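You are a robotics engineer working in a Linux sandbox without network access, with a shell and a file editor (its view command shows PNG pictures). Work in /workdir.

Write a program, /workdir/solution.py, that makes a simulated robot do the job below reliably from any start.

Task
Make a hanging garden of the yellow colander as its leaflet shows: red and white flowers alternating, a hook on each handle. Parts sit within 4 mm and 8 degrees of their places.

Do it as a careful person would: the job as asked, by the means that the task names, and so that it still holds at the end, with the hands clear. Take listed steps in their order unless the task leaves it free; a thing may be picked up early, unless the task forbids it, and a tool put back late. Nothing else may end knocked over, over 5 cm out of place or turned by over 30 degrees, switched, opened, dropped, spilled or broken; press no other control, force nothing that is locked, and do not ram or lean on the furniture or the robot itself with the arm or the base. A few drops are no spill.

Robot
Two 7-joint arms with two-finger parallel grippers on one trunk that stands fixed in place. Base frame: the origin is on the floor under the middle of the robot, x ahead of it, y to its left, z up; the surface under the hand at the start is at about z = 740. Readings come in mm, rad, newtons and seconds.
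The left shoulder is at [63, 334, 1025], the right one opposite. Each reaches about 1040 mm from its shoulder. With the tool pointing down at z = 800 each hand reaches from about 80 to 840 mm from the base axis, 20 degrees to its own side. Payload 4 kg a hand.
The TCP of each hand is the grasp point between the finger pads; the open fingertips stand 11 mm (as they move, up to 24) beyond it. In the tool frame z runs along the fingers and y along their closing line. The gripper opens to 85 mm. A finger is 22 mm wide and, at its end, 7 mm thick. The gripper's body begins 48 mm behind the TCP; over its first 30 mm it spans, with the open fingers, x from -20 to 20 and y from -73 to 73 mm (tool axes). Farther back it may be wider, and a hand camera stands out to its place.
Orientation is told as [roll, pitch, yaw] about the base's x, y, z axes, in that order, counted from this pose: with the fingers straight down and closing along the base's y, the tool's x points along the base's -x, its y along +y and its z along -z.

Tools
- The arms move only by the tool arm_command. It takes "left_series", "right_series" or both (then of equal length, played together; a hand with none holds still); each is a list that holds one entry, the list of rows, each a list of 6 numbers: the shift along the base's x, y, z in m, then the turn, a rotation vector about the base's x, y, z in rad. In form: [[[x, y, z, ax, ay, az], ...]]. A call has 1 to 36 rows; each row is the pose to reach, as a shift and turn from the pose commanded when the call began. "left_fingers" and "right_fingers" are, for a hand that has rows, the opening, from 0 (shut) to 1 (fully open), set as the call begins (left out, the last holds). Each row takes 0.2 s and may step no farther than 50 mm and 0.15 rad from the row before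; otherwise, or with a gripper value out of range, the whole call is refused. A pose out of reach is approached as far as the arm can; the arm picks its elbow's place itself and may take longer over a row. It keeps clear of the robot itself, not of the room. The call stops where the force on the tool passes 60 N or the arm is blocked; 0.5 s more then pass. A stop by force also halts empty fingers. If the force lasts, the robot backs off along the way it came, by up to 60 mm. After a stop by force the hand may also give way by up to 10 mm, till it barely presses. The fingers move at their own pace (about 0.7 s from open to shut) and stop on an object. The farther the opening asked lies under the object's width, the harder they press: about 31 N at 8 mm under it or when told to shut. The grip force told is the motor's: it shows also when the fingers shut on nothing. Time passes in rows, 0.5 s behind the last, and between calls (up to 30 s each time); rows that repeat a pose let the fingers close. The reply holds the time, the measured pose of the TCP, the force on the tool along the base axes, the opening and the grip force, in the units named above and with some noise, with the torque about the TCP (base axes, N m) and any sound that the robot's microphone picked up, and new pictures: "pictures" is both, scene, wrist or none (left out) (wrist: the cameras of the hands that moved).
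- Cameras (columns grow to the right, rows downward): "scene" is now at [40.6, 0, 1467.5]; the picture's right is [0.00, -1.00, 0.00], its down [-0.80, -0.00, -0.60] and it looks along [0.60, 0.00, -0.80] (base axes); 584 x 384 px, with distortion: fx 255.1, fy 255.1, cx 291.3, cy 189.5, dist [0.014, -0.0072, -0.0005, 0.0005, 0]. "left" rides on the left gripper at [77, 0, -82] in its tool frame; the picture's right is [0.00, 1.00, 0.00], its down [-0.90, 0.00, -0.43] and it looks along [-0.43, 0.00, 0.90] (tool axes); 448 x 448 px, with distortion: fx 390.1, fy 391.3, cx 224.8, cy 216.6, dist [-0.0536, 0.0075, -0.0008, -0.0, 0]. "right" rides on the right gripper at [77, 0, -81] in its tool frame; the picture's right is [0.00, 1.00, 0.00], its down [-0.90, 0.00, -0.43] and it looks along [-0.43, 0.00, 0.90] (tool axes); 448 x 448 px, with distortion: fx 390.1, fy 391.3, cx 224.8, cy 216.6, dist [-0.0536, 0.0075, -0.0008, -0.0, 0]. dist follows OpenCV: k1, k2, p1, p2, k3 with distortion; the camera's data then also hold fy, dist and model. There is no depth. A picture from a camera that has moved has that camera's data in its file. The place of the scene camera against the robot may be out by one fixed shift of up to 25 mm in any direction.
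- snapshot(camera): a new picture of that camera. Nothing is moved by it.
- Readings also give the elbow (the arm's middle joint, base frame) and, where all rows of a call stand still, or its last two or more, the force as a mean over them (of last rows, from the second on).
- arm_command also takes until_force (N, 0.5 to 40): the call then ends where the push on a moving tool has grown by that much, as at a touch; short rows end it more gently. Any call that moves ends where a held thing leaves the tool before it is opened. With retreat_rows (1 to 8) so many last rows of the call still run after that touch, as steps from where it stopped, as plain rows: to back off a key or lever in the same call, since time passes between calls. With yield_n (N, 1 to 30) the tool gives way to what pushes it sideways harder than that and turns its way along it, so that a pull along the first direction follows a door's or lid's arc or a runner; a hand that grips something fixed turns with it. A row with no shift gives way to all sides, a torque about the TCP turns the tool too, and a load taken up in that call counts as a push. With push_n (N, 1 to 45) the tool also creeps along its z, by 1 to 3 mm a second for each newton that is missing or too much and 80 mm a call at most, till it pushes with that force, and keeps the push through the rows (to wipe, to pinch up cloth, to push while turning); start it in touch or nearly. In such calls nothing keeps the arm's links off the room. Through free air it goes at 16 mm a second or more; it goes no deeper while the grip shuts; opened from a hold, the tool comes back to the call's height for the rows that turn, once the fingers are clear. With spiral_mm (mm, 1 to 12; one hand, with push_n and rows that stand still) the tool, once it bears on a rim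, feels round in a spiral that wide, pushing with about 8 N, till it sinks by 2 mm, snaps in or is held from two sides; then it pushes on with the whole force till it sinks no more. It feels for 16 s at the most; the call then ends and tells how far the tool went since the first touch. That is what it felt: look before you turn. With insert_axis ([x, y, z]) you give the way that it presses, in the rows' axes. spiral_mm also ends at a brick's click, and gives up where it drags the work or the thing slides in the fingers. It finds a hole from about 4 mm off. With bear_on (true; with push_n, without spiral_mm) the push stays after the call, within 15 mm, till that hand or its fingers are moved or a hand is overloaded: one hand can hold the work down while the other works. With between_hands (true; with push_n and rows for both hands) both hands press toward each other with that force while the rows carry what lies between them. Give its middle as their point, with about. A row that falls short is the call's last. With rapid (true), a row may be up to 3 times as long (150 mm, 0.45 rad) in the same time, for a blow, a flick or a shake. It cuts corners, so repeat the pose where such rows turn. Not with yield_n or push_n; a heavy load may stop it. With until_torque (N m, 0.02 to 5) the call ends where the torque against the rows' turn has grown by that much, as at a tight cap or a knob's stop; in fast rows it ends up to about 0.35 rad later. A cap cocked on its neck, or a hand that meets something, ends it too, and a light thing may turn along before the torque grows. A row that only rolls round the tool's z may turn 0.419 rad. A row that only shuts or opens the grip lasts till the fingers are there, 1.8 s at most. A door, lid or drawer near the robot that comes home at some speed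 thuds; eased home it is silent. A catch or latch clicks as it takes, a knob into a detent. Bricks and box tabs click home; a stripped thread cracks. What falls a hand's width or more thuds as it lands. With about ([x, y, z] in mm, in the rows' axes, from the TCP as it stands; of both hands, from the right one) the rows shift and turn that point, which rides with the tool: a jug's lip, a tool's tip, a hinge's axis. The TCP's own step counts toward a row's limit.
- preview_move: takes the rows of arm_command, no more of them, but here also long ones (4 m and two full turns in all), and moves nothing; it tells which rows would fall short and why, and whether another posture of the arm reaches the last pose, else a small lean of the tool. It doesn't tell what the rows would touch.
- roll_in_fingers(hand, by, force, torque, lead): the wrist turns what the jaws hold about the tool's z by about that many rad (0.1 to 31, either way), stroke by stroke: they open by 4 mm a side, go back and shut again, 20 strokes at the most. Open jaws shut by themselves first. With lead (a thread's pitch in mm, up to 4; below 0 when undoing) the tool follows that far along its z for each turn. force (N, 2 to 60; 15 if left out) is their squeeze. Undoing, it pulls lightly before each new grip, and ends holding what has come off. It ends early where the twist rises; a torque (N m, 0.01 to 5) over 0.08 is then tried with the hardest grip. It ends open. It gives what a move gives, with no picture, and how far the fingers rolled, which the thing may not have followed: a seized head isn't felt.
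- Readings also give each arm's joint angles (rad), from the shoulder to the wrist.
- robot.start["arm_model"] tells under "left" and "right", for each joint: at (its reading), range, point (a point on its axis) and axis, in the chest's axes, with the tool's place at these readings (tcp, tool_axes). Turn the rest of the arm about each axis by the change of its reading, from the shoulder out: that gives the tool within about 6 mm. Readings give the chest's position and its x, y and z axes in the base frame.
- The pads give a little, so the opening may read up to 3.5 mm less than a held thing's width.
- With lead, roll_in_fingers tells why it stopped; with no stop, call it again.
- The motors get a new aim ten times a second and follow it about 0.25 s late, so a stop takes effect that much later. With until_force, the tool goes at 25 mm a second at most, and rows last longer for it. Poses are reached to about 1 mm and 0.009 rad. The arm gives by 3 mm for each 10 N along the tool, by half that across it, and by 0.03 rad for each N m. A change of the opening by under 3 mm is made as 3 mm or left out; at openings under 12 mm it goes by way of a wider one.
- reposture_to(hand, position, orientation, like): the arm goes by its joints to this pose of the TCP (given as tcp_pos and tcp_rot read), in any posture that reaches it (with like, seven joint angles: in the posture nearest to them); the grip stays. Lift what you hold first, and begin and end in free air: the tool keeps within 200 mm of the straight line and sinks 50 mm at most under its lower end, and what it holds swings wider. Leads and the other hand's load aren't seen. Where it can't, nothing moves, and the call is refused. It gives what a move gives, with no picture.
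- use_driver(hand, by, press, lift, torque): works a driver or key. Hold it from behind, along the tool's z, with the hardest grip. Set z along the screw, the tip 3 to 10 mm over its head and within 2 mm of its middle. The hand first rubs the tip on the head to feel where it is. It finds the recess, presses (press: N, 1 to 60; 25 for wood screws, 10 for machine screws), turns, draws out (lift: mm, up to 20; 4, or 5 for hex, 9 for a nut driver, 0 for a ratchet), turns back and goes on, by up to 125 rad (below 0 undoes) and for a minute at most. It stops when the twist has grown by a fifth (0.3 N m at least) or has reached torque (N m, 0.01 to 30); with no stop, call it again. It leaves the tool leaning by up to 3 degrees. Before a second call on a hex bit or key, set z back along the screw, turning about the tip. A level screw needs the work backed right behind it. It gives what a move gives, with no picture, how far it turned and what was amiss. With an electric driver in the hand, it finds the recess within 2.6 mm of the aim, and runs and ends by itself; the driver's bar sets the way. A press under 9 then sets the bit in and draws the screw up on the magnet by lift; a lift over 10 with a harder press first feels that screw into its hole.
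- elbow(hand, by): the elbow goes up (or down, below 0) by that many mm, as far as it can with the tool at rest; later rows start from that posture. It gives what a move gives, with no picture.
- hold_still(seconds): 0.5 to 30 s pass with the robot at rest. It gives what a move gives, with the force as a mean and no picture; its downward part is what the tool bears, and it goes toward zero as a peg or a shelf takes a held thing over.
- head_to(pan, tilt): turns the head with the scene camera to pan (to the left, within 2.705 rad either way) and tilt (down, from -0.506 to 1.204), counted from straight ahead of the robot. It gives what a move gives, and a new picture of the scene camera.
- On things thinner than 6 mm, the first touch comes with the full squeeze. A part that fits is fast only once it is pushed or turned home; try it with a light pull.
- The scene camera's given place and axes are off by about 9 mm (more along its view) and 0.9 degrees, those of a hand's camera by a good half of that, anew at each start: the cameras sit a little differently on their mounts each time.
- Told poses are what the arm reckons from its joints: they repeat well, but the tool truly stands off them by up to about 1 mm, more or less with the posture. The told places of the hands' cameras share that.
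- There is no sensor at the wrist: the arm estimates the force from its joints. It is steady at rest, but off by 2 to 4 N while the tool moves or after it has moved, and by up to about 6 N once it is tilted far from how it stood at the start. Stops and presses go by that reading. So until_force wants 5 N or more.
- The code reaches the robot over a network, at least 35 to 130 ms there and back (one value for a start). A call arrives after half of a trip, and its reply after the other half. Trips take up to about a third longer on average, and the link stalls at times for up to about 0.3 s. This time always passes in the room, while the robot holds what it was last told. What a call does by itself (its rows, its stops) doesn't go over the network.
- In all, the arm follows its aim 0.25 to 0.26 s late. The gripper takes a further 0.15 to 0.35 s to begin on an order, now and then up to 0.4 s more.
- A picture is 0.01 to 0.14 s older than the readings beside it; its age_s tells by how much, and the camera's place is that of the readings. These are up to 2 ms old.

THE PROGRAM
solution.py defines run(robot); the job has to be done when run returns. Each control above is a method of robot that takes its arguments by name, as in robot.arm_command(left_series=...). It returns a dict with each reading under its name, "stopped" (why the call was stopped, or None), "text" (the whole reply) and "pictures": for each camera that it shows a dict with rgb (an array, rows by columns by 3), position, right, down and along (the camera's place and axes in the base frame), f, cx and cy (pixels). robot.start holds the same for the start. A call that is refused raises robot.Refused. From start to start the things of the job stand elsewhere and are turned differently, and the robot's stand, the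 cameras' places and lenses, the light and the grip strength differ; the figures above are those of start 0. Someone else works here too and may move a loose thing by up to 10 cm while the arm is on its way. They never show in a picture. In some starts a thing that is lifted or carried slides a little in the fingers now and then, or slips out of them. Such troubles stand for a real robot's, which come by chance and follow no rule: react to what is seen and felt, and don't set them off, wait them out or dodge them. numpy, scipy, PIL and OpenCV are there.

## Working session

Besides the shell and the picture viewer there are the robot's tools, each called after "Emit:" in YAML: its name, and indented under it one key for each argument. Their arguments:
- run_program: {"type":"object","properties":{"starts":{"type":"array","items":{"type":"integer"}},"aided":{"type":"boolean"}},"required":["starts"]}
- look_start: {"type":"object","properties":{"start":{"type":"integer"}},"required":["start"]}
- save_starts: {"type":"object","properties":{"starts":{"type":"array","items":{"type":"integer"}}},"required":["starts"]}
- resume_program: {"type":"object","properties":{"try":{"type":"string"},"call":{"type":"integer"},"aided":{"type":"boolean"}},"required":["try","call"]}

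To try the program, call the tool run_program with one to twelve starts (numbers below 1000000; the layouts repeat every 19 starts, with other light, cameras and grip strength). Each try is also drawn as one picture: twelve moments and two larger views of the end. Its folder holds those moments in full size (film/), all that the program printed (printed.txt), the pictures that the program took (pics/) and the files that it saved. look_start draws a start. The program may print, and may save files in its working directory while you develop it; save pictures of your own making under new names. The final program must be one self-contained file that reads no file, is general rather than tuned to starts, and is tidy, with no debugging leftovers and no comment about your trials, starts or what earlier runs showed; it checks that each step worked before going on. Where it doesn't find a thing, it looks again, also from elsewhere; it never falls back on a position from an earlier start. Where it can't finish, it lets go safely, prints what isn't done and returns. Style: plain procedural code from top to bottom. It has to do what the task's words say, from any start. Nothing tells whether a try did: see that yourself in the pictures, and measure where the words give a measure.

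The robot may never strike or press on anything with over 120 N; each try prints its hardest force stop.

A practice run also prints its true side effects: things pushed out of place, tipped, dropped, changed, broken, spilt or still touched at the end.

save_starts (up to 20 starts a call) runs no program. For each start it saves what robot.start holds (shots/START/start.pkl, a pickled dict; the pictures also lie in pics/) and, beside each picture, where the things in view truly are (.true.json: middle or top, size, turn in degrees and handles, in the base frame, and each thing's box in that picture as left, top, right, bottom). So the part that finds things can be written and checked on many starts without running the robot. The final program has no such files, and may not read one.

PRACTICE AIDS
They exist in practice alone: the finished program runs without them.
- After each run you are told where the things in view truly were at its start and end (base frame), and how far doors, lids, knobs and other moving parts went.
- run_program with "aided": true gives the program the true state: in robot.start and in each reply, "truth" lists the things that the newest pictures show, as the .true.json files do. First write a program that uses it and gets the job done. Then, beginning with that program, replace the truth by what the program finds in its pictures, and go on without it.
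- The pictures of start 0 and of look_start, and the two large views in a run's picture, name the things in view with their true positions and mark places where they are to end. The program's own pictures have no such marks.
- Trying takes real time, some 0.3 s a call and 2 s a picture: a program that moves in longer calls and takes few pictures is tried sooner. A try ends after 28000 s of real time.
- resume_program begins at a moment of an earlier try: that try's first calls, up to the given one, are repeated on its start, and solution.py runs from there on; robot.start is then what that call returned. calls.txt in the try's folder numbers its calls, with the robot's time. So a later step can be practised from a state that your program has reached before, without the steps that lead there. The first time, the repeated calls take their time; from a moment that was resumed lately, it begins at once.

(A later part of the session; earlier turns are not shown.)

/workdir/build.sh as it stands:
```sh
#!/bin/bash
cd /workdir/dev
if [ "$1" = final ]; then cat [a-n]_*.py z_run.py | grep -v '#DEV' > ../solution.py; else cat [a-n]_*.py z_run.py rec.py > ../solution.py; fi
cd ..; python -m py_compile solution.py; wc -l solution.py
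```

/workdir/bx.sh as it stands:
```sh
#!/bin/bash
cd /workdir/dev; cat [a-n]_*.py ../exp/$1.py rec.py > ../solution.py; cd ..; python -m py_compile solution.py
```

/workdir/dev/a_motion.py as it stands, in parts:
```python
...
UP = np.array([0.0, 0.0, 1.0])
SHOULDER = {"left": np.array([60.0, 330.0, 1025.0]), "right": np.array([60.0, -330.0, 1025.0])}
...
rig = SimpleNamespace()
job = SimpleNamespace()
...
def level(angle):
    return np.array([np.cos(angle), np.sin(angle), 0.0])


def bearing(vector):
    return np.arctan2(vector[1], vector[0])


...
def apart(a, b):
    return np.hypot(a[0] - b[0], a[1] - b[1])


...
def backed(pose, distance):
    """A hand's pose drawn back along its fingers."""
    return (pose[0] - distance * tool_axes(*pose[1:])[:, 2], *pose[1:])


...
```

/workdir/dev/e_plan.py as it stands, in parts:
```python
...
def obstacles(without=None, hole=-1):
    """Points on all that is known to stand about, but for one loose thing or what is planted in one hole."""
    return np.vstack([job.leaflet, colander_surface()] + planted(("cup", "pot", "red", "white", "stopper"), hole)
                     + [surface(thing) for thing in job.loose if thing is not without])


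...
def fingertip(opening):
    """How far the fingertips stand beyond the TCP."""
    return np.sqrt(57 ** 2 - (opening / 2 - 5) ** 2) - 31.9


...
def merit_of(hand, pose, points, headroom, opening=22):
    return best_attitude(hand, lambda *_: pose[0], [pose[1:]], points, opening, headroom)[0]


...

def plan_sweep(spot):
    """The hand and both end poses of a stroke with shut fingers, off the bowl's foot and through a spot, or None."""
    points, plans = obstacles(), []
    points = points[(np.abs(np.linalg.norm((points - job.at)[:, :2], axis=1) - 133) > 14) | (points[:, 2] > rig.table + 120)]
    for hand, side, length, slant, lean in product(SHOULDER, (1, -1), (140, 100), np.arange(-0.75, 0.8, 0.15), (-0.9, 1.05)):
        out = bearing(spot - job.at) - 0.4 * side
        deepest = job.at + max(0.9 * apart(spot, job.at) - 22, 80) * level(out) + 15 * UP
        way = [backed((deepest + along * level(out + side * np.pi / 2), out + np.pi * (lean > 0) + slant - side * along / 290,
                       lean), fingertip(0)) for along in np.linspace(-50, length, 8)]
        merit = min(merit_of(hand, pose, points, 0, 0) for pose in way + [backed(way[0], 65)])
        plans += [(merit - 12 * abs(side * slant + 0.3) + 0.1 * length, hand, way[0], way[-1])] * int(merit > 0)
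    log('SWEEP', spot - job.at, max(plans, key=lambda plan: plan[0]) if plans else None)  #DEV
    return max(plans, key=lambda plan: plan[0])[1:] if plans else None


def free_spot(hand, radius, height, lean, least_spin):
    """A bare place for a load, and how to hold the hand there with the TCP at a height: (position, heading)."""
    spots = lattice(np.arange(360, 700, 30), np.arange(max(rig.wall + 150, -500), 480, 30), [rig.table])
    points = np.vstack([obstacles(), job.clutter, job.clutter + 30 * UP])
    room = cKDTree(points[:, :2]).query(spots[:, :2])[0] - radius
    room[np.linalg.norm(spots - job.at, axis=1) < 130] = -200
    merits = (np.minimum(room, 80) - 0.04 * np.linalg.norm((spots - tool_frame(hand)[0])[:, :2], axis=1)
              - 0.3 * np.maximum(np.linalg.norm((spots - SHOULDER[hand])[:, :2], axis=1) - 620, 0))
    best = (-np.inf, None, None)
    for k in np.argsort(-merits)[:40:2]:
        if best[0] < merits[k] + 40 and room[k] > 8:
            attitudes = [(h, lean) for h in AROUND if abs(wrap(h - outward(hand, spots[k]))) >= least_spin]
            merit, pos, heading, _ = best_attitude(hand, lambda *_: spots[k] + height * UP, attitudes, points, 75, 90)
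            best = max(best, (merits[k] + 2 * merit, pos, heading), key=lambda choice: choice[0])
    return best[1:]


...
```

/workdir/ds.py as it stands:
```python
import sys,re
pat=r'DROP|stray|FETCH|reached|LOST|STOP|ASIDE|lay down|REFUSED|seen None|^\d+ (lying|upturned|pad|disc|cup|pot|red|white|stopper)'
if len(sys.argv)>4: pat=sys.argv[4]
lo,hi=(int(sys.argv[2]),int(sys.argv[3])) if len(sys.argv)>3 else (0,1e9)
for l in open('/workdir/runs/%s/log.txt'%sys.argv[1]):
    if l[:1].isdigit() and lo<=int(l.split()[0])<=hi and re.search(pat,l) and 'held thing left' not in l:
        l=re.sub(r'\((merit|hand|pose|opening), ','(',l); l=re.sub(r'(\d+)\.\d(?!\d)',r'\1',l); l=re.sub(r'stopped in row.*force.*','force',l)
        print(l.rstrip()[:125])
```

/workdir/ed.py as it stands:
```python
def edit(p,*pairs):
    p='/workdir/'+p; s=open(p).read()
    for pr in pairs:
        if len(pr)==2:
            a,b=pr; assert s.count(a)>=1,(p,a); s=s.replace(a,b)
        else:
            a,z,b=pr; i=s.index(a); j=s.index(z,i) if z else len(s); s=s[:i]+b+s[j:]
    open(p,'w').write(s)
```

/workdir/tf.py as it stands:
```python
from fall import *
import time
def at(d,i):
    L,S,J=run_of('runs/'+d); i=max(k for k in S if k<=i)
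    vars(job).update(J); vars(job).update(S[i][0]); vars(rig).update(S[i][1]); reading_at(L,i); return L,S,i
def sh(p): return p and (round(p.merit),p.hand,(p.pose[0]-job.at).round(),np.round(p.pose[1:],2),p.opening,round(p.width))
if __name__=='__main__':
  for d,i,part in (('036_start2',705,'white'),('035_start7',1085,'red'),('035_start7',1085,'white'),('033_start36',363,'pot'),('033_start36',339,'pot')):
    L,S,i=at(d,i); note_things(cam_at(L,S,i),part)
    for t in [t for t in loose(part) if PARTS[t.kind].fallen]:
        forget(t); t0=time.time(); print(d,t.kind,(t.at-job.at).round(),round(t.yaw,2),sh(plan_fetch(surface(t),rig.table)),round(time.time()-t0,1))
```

Emit:
resume_program:
  try: "046_start64"
  call: 83
  aided: true

```text
start 64: the program ran to its end; ended at 940 s after 358 calls; force stops 0; side effects: none; picture: runs/059_start64/film.png
truly, at the start (base frame, mm): yellow colander middle [547.0, 55.0, 805.0], turned -93.0 degrees; cork pot disc middle [490.0, 434.0, 751.0], turned -114.0 degrees; clay watering cup middle [768.0, 336.0, 780.0], turned 55.0 degrees; round drain pad middle [819.0, 502.0, 750.0], turned -61.0 degrees; white flower plug middle [565.0, -351.0, 788.0], turned 18.0 degrees; red flower plug middle [388.0, -291.0, 788.0], turned -176.0 degrees; little clay pot middle [372.0, -155.0, 767.0], turned 156.0 degrees; white flower plug middle [665.0, -511.0, 788.0], turned -90.0 degrees; little clay pot middle [740.0, 22.0, 767.0], turned 65.0 degrees; red flower plug middle [627.0, -256.0, 788.0], turned -140.0 degrees; little clay pot middle [822.0, -319.0, 767.0], turned 43.0 degrees; large steel hook middle [731.0, -266.0, 770.0], turned -104.0 degrees; little clay pot middle [613.0, -162.0, 767.0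], turned 91.0 degrees; red flower plug middle [407.0, -452.0, 788.0], turned 122.0 degrees; little clay pot middle [738.0, -147.0, 767.0], turned -103.0 degrees; little clay pot middle [528.0, -175.0, 767.0], turned 152.0 degrees
truly, at the end (base frame, mm): yellow colander middle [547.0, 55.0, 805.0], turned -93.0 degrees; blue cup stopper middle [524.0, 154.0, 757.0], turned -94.0 degrees; cork pot disc middle [547.0, 55.0, 875.0], turned -152.0 degrees; round drain pad middle [548.0, 54.0, 782.0], turned -125.0 degrees; white flower plug middle [565.0, -351.0, 788.0], turned 18.0 degrees; red flower plug middle [388.0, -291.0, 788.0], turned -176.0 degrees; little clay pot middle [372.0, -155.0, 767.0], turned 156.0 degrees; white flower plug middle [665.0, -511.0, 788.0], turned -90.0 degrees; little clay pot middle [740.0, 22.0, 767.0], turned 65.0 degrees; red flower plug middle [627.0, -256.0, 788.0], turned -140.0 degrees; little clay pot middle [822.0, -319.0, 767.0], turned 43.0 degrees; little clay pot middle [613.0, -162.0, 767.0], turned 91.0 degrees; red flower plug middle [407.0, -452.0, 788.0], turned 122.0 degrees; little clay pot middle [738.0, -147.0, 767.0], turned -103.0 degrees; little clay pot middle [528.0, -175.0, 767.0], turned 152.0 degrees; white flower plug middle [819.0, -417.0, 788.0], turned -149.0 degrees
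```

```bash
cd /workdir && cp final_051.py solution.py; python ds.py 059_start64 0 999 'X |UNDER.*\(\[|SWE|near|DROP|stray|FETCH|reached|LOST|STOP|ASIDE|lay down|seen None|^\d+ (lying|red|white|pad|disc|cup|pot|stopper)' | head -50
```

```text
1 pad None [818 502] left [10 330] 0.30 0.30 25.90 51.49 170.30
12 pad None [815 583] left [20 330] 0.30 0.30 25.95 51.54 189.50
59 disc None [490 433] left [10 332] 0.30 0.30 25.87 51.42 264.40
97 X place cup 63.20 1.22
110 X lies cup [58 120 22] 85
110 X push 22.42 left
124 X under cup [39 79 22] 88.94 85
184 UNDER 1.05 left 1.45 -0.25 ([56 75 22], [14 95 22])
184 SWEEP [56 75 22] None
184 SWEEP [14 95 22] None
220   stray cup [154 -109 248] 138.29 -60.77 -11.26 0.00 C[-115 188 -226] tilt 85
220 X FAILED cup no cup was found within reach
233 X place stopper 63.94 1.83
245 X lies stopper [-49 211 17] 0
245 X push 18.57 left
259 X under stopper [-23 99 17] 101.99 0
323 UNDER 2.09 left 2.09 -0.25 ([-30 109 22])
323 SWEEP [-30 109 22] None
355   stray stopper [154 -154 249] 44.65 141.93 -3.50 0.00 T none
355 X FAILED stopper no stopper was found within reach
```

```bash
cd /workdir && python - <<'EOF'
from ed import edit
edit('dev/e_plan.py',('def plan_sweep(spot):','def free_spot(','''def plan_sweep(spot):
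    """The hand and both end poses of a stroke with shut fingers, off the bowl's foot and through a spot, or None."""
    points, plans = obstacles(), []
    points = points[(np.abs(np.linalg.norm((points - job.at)[:, :2], axis=1) - 133) > 14) | (points[:, 2] > rig.table + 120)]
    for hand, side, (nearest_in, length), lean, slant in product(SHOULDER, (1, -1), ((80, 140), (80, 100), (90, 100)),
                                                                 (-0.9, 1.05, 1.2), np.arange(-0.75, 0.8, 0.15)):
        out = bearing(spot - job.at) - 0.4 * side
        deepest = job.at + max(0.9 * apart(spot, job.at) - 22, nearest_in) * level(out) + 15 * UP
        heading, ahead = out + np.pi * (lean > 0) + slant, level(out + side * np.pi / 2)
        way = [backed((deepest + along * ahead, heading - side * along / 290, lean), fingertip(0))
               for along in np.linspace(-50, length, 8)]
        merit = min(merit_of(hand, pose, points, 0, 0) for pose in way + [backed(way[0], 65)])
        if merit > 0:
            plans.append((merit - 12 * abs(side * slant + 0.3) + 0.1 * length - nearest_in, hand, way[0], way[-1]))
    log('SWEEP', spot - job.at, max(plans, key=lambda plan: plan[0]) if plans else None)  #DEV
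    return max(plans, key=lambda plan: plan[0])[1:] if plans else None


'''))
EOF
cat > ts3.py <<'EOF'
from tf import *
VERB.append(1)
for i,sp in ((184,(56,75,22)),(184,(14,95,22)),(323,(-30,109,22))):
    L,S,i=at('059_start64',i); t0=time.time()
    p=plan_sweep(job.at+sp); print(round(time.time()-t0,1))
EOF
python ts3.py | cut -c1-330
```

```text
SWEEP [56. 75. 22.] (np.float64(-62.0926166613814), 'left', (array([527.28, 165.59, 763.74]), np.float64(4.298610827372788), 1.2), (array([696.91, 121.46, 763.74]), np.float64(4.953783241165891), 1.2))
2.1
SWEEP [14. 95. 22.] (np.float64(-62.5963966204619), 'left', (array([636.82, 119.72, 763.74]), np.float64(4.488487485483109), 1.2), (array([487.19, 210.61, 763.74]), np.float64(3.8333150716900053), 1.2))
2.5
SWEEP [-30. 109.  22.] (np.float64(-67.57316185643778), 'left', (array([606.82, 150.5 , 763.74]), np.float64(4.753382204007019), 1.2), (array([469.7 , 167.59, 763.74]), np.float64(4.236140824696673), 1.2))
2.4
```

```bash
cd /workdir && python - <<'EOF'
from ed import edit
edit('dev/e_plan.py',('''        if merit > 0:
            plans.append((merit - 12 * abs(side * slant + 0.3) + 0.1 * length - nearest_in, hand, way[0], way[-1]))
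''','''        if merit > 0:
            merit += 0.1 * length - nearest_in - 12 * abs(side * slant + 0.3) - 4 * ahead[0]
            plans.append((merit, hand, way[0], way[-1]))
'''))
EOF
./bx.sh e7
```

```text
(no output)
```

Emit:
resume_program:
  try: "046_start64"
  call: 83
  aided: true

```text
start 64: the program ran to its end; ended at 1159 s after 458 calls; force stops 0; side effects: none; picture: runs/060_start64/film.png
truly, at the start (base frame, mm): yellow colander middle [547.0, 55.0, 805.0], turned -93.0 degrees; cork pot disc middle [490.0, 434.0, 751.0], turned -114.0 degrees; clay watering cup middle [768.0, 336.0, 780.0], turned 55.0 degrees; round drain pad middle [819.0, 502.0, 750.0], turned -61.0 degrees; white flower plug middle [565.0, -351.0, 788.0], turned 18.0 degrees; red flower plug middle [388.0, -291.0, 788.0], turned -176.0 degrees; little clay pot middle [372.0, -155.0, 767.0], turned 156.0 degrees; white flower plug middle [665.0, -511.0, 788.0], turned -90.0 degrees; little clay pot middle [740.0, 22.0, 767.0], turned 65.0 degrees; red flower plug middle [627.0, -256.0, 788.0], turned -140.0 degrees; little clay pot middle [822.0, -319.0, 767.0], turned 43.0 degrees; large steel hook middle [731.0, -266.0, 770.0], turned -104.0 degrees; little clay pot middle [613.0, -162.0, 767.0], turned 91.0 degrees; red flower plug middle [407.0, -452.0, 788.0], turned 122.0 degrees; little clay pot middle [738.0, -147.0, 767.0], turned -103.0 degrees; little clay pot middle [528.0, -175.0, 767.0], turned 152.0 degrees
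truly, at the end (base frame, mm): yellow colander middle [547.0, 54.0, 805.0], turned -92.0 degrees; blue cup stopper middle [547.0, 53.0, 911.0], turned 163.0 degrees; cork pot disc middle [546.0, 53.0, 875.0], turned -153.0 degrees; clay watering cup middle [547.0, 53.0, 864.0], turned 14.0 degrees; round drain pad middle [547.0, 53.0, 782.0], turned -124.0 degrees; white flower plug middle [565.0, -351.0, 788.0], turned 18.0 degrees; red flower plug middle [388.0, -291.0, 788.0], turned -176.0 degrees; little clay pot middle [372.0, -155.0, 767.0], turned 156.0 degrees; white flower plug middle [665.0, -511.0, 788.0], turned -90.0 degrees; little clay pot middle [747.0, 5.0, 767.0], turned 54.0 degrees; red flower plug middle [627.0, -256.0, 788.0], turned -140.0 degrees; little clay pot middle [822.0, -319.0, 767.0], turned 43.0 degrees; little clay pot middle [613.0, -162.0, 767.0], turned 91.0 degrees; red flower plug middle [407.0, -452.0, 788.0], turned 122.0 degrees; little clay pot middle [738.0, -147.0, 767.0], turned -103.0 degrees; little clay pot middle [528.0, -175.0, 767.0], turned 152.0 degrees
```

```bash
cd /workdir && cp final_051.py solution.py; python ds.py 060_start64 60 999 'X |UNDER.*\(\[|SWE|near|DROP|stray|FETCH|reached|LOST|STOP|ASIDE|lay down|seen None|^\d+ (lying|red|white|pad|disc|cup|pot|stopper)' | head -50
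```

```text
98 X place cup 63.20 1.22
111 X lies cup [97 175 22] 85
111 X push 16.54 left
125 X under cup [52 79 22] 95.34 85
185 UNDER 1.05 left 1.45 -0.25 ([69 77 22], [24 92 22])
185 SWEEP [69 77 22] (-67.53, left, ([535 165 763], 4.21, 1.20), ([701 106 763], 4.87, 1.20))
193 SWEPT [-0 1 -0] None (1.20, 1.40, -1.00)
211 ASIDE ((kind, stopper), (at, [755 105 739]), (yaw, 0.00), (score, 0.60)) -16.55 False
211 FETCH cup ((-33.80), (left), (([749 59 771], 5.24, 0.20)), (72.00), (width, 55.79))
216   reached [-0 0 0] None
219   lay down [660 260 771] 6.11 0.20
230 lying cup None [622 265] left [350 0] -0.25 -0.25 25.88 3.78 696.00
242   lay down [630 290 771] 1.57 -0.25
253 lying cup None [631 286] left [270 0] -0.05 1.43 23.03 16.55 749.40
265   lay down [630 290 810] 6.11 1.43
279 cup None [639 288] left [0 330] 0.30 0.30 25.86 51.45 817.20
305 X done cup
317 X place stopper 63.95 1.83
330 X lies stopper [-52 211 17] 0
330 X push 18.76 left
344 X under stopper [-24 98 17] 101.18 0
404 UNDER 1.05 left 1.45 -0.25 ([-20 110 22])
404 SWEEP [-20 110 22] (-58.08, left, ([613 143 763], 4.67, 1.20), ([441 178 763], 4.02, 1.20))
412 SWEPT [0 -0 0] None (0.70, 1.50, -1.00)
430 stopper None [408 189] left [340 330] 0.30 0.30 25.92 51.52 1120.50
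455 X done stopper
```

```bash
cd /workdir && ./build.sh final && python lint.py 125; wc -l solution.py; grep -n "DEV" solution.py | head; diff final_051.py solution.py
```

```text
1880 solution.py
long []
1880 solution.py
24a25
> NEAR_EDGE = 230.0  # Nearer to the robot than this, pictures show the floor and not the table.
742,743c743,745
<     def beside_colander(kinds):
<         return [thing for kind in kinds for thing in find_things(kind, cam, rig.table) if apart(thing.at, job.at) > 95
---
>     def on_table(kinds):
>         return [thing for kind in kinds for thing in find_things(kind, cam, rig.table)
>                 if thing.at[0] > NEAR_EDGE and apart(thing.at, job.at) > 95
746,747c748,749
<     found = beside_colander(NEEDED)
<     fallen = beside_colander([kind for kind, shape in PARTS.items() if shape.fallen and shape.part == sought])
---
>     found = on_table(NEEDED)
>     fallen = on_table([kind for kind, shape in PARTS.items() if shape.fallen and shape.part == sought])
933a936,939
> def merit_of(hand, pose, points, headroom, opening=22):
>     return best_attitude(hand, lambda *_: pose[0], [pose[1:]], points, opening, headroom)[0]
> 
> 
1006a1013,1030
> def plan_sweep(spot):
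>     """The hand and both end poses of a stroke with shut fingers, off the bowl's foot and through a spot, or None."""
>     points, plans = obstacles(), []
>     points = points[(np.abs(np.linalg.norm((points - job.at)[:, :2], axis=1) - 133) > 14) | (points[:, 2] > rig.table + 120)]
>     for hand, side, (nearest_in, length), lean, slant in product(SHOULDER, (1, -1), ((80, 140), (80, 100), (90, 100)),
>                                                                  (-0.9, 1.05, 1.2), np.arange(-0.75, 0.8, 0.15)):
>         out = bearing(spot - job.at) - 0.4 * side
>         deepest = job.at + max(0.9 * apart(spot, job.at) - 22, nearest_in) * level(out) + 15 * UP
>         heading, ahead = out + np.pi * (lean > 0) + slant, level(out + side * np.pi / 2)
>         way = [backed((deepest + along * ahead, heading - side * along / 290, lean), fingertip(0))
>                for along in np.linspace(-50, length, 8)]
>         merit = min(merit_of(hand, pose, points, 0, 0) for pose in way + [backed(way[0], 65)])
>         if merit > 0:
>             merit += 0.1 * length - nearest_in - 12 * abs(side * slant + 0.3) - 4 * ahead[0]
>             plans.append((merit, hand, way[0], way[-1]))
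>     return max(plans, key=lambda plan: plan[0])[1:] if plans else None
> 
> 
1194a1219,1235
> def sweep(spot):
>     """Push what lies at a spot under the bowl out into the open. Returns where to look for it then, or None if it can't."""
>     untried = apart(spot, job.at) < 160 and spot[2] < rig.table + 50 and all(apart(spot, old) > 12 for old in job.swept)
>     plan = untried and plan_sweep(spot)
>     if not plan:
>         return None
>     (hand, start, end), before = plan, backed(plan[1], 65)
>     job.swept.append(spot)
>     take_turn(hand)
>     set_fingers(hand, 0)
>     if not (cross(hand, *before) or move(hand, *before, until_force=10) or move(hand, *start, step=8, until_force=8)):
>         move(hand, *end, step=8, until_force=7)
>     back_off(hand, 90)
>     rise(hand, rig.table + 200)
>     return end[0]
> 
> 
1199c1240,1243
<         raise RuntimeError("the fallen %s is out of reach" % part)
---
>         swept_to = sweep(body.mean(0))
>         if swept_to is None:
>             raise RuntimeError("a %s lies out of reach" % part)
>         return swept_to
1319a1364,1378
> def spots_under_bowl(part, angle):
>     """Where a slanted look from one side shows a part's colour on the table under the bowl."""
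>     target, points, choices = job.at + 95 * level(angle) + 22 * UP, obstacles(), []
>     for hand, (facing, lean), slant in product(SHOULDER, ((angle, -0.25), (angle + np.pi, 1.15)), (0, 0.4, -0.4)):
>         pose = target - tool_axes(facing + slant, lean) @ (CAMERA_AT + CAMERA_ALONG * 380), facing + slant, lean
>         choices.append((merit_of(hand, pose, points, 40, 85) - 10 * abs(slant), hand, *pose[1:]))
>     merit, hand, heading, lean = max(choices)
>     if merit < 0:
>         return []
>     cam = mark_colours(view(hand, target, 380, heading - outward(hand, target), lean), part)
>     marks = ndimage.binary_opening((cam.marks == 1) & (leafy(cam) | (part not in ("red", "white"))))
>     spots = [unproject(cam, [middle_of(blob)], target[2])[0] for blob in blobs(marks, least=120)]
>     return [spot for spot in spots if apart(spot, target) < 75]
> 
> 
1321c1380
<     """Look at the colander from all round for a lost part and take it off, unless it is a pot that has found a hole.
---
>     """Look under and into the colander for a lost part and bring it out, unless it is a pot that has found a hole.
1330a1390,1393
>     for spot in (spot for angle in AROUND[::6] for spot in spots_under_bowl(part, angle)):
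>         swept_to = sweep(spot)
>         if swept_to is not None:
>             return swept_to
1360,1363c1423,1429
<         fallen = [thing for thing in loose(part) if PARTS[thing.kind].fallen]
<         if fallen and not seated and (plan is None or plan.take_merit < -5):
<             forget(fallen[0])
<             near, cam = fetch(part, surface(fallen[0]), rig.table), None
---
>         near, cam = thing.at if plan else near, None
>         if plan and not seated and plan.take_merit < 10 and clear_the_way(thing, seat, hole):
>             continue
>         awkward = [thing for thing in loose(part) if PARTS[thing.kind].fallen or apart(thing.at, job.at) < 190]
>         if awkward and PARTS[part].profile and not seated and (plan is None or plan.take_merit < -5):
>             forget(awkward[0])
>             near = fetch(part, surface(awkward[0]), rig.table)
1367,1369d1432
<         near, cam = thing.at, None
<         if not seated and plan.take_merit < 10 and clear_the_way(thing, seat, hole):
<             continue
1420,1423d1482
< def merit_of(hand, pose, points, headroom, opening=22):
<     return best_attitude(hand, lambda *_: pose[0], [pose[1:]], points, opening, headroom)[0]
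< 
< 
1807c1866
<     job.loose, job.done, job.hung, job.failures = [], [], [], []
---
>     job.loose, job.done, job.hung, job.failures, job.swept = [], [], [], [], []
```

```bash
cd /workdir && sed -n 1355,1470p solution.py; cp solution.py final_061.py; rm -rf dev_bak_061; cp -r dev dev_bak_061
```

```text
    near = [other for other in job.loose if 0 < apart(other.at, thing.at) < 190 and PARTS[other.kind].radius < 50]
    merit, blocker = max(((gain(other), other) for other in near), key=lambda pair: pair[0], default=(0, None))
    plan = merit > 14 and plan_take(blocker)
    if plan and pick(blocker, plan):
        look_for(PARTS[blocker.kind].part, lay_down(plan.put_lean))
    return bool(plan)


def spots_under_bowl(part, angle):
    """Where a slanted look from one side shows a part's colour on the table under the bowl."""
    target, points, choices = job.at + 95 * level(angle) + 22 * UP, obstacles(), []
    for hand, (facing, lean), slant in product(SHOULDER, ((angle, -0.25), (angle + np.pi, 1.15)), (0, 0.4, -0.4)):
        pose = target - tool_axes(facing + slant, lean) @ (CAMERA_AT + CAMERA_ALONG * 380), facing + slant, lean
        choices.append((merit_of(hand, pose, points, 40, 85) - 10 * abs(slant), hand, *pose[1:]))
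    merit, hand, heading, lean = max(choices)
    if merit < 0:
        return []
    cam = mark_colours(view(hand, target, 380, heading - outward(hand, target), lean), part)
    marks = ndimage.binary_opening((cam.marks == 1) & (leafy(cam) | (part not in ("red", "white"))))
    spots = [unproject(cam, [middle_of(blob)], target[2])[0] for blob in blobs(marks, least=120)]
    return [spot for spot in spots if apart(spot, target) < 75]


def search_garden(part):
    """Look under and into the colander for a lost part and bring it out, unless it is a pot that has found a hole.

    Returns where to look for it then, or None if it is not there.
    """
    hand = min(SHOULDER, key=lambda hand: apart(SHOULDER[hand], job.at))
    cam = view_seat(part, None, hand)
    pots = find_things(part, cam, seat_of(part)[2]) if part == "pot" else []
    job.done += [(part, hole) for hole in range(6) if (part, hole) not in job.done and nearest(pots, seat_of(part, hole), 3)]
    if not missing(part):
        return job.at
    for spot in (spot for angle in AROUND[::6] for spot in spots_under_bowl(part, angle)):
        swept_to = sweep(spot)
        if swept_to is not None:
            return swept_to
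    floor = rig.table + (130.5 if ("disc", None) in job.done else 30)
    body = fit_stray(part, [mark_colours(view(hand, job.at + 150 * UP, 340, spin, lean), part)
                            for spin, lean in ((0, 1.0), (0, LOOK_DOWN), (1.6, -0.1), (0, -0.1), (-1.6, -0.1))], floor)
    return None if body is None else fetch(part, body, floor)


def put_in(part, hole=None, cam=None):
    """Bring one part to its seat, of which there may be a picture, and check it there.

    A fallen part is stood up first, and one that sits badly is taken again.
    """
    near, corrections = job.at, 0
    for _ in range(18):
        seated = cam and check_seat(part, hole, cam)
        if seated and seated.error <= min(1 + 0.3 * corrections, 2):
            job.done.append((part, hole))
            job.skew += seated.skew
        if (part, hole) in job.done:
            return
        if not seated:
            look_for(part, near)
            taken_to = search_garden(part) if missing(part) and PARTS[part].profile else None
            if taken_to is not None:
                near, cam = taken_to, view_seat(part, hole, min(rig.out))
                continue
        seat, corrections = seat_of(part, hole), corrections + bool(seated)
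        plans = [(plan_take(thing, seat, hole), thing) for thing in ([seated] if seated else loose(part))]
        plan, thing = max((pair for pair in plans if pair[0]), default=(None, None),
                          key=lambda pair: pair[0].merit + 10 * (pair[0].hand in rig.out))
        near, cam = thing.at if plan else near, None
        if plan and not seated and plan.take_merit < 10 and clear_the_way(thing, seat, hole):
            continue
        awkward = [thing for thing in loose(part) if PARTS[thing.kind].fallen or apart(thing.at, job.at) < 190]
        if awkward and PARTS[part].profile and not seated and (plan is None or plan.take_merit < -5):
            forget(awkward[0])
            near = fetch(part, surface(awkward[0]), rig.table)
            continue
        if plan is None:
            raise RuntimeError("no %s was found within reach" % part)
        if not pick(thing, plan):
            job.failures.append((plan.hand, thing.at, plan.heading, plan.lean))
            cam = seated and view_seat(part, hole, plan.hand)
        elif PARTS[thing.kind].fallen:
            near = lay_down(plan.put_lean)
        elif set_in(plan.put_heading, hole):
            cam = snapshot(plan.hand)
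            if part != "disc":
                follow_colander(cam)
        else:
            job.failures.append((plan.hand, seat, plan.put_heading, plan.lean))
            cam = view_seat(part, hole, plan.hand)
    raise RuntimeError("the %s could not be put in" % part)


# ---------------------------------------------------------------- hooks: where they are, and how to hold them

def half_hook(radius):
    """A curve round one loop and down to the middle of the hook."""
    arc = np.array([(radius * np.cos(angle), 0, radius * np.sin(angle)) for angle in np.linspace(-0.1, np.pi + 0.73, 21)])
    return np.vstack([arc, arc[-1] + np.outer(np.arange(1, 6) / 5, (7.45, 0, -8.33))])


def hook_grip(heading, lean, width, aside, depth):
    """A hook's pose in the tool's frame, given the hand's attitude in the hook's frame."""
    return SimpleNamespace(foot=np.array([aside, 0, fingertip(width) - depth]), axes=tool_axes(heading, lean).T,
                           width=width, lean=lean)


# A hook's frame lies at the centre of the loop that is held, with x toward that loop's tip and z away from the
# other loop. It is hung with the back of the loop pinched, which leaves the eye free. Where it stands too far
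# off for that, or lies flat, the fingers span the loop instead, and the other hand takes it over.
HOOK = np.array([half_hook(10), -half_hook(10) - 30 * UP])
HOOK_TOP = np.array([half_hook(radius) for radius in (10, 8, 12)])
HOOK_EDGES = np.array([end * (half_hook(radius) + 15 * UP) for radius in (8, 12) for end in (1, -1)])
OTHER_END = np.diag([-1.0, 1.0, -1.0])
PINCHES = [hook_grip(np.arccos(side), side * lean, 4, side * 15.5, 4)
           for side in (1, -1) for lean in np.arange(-1.4, 0.61, 0.1)]
```

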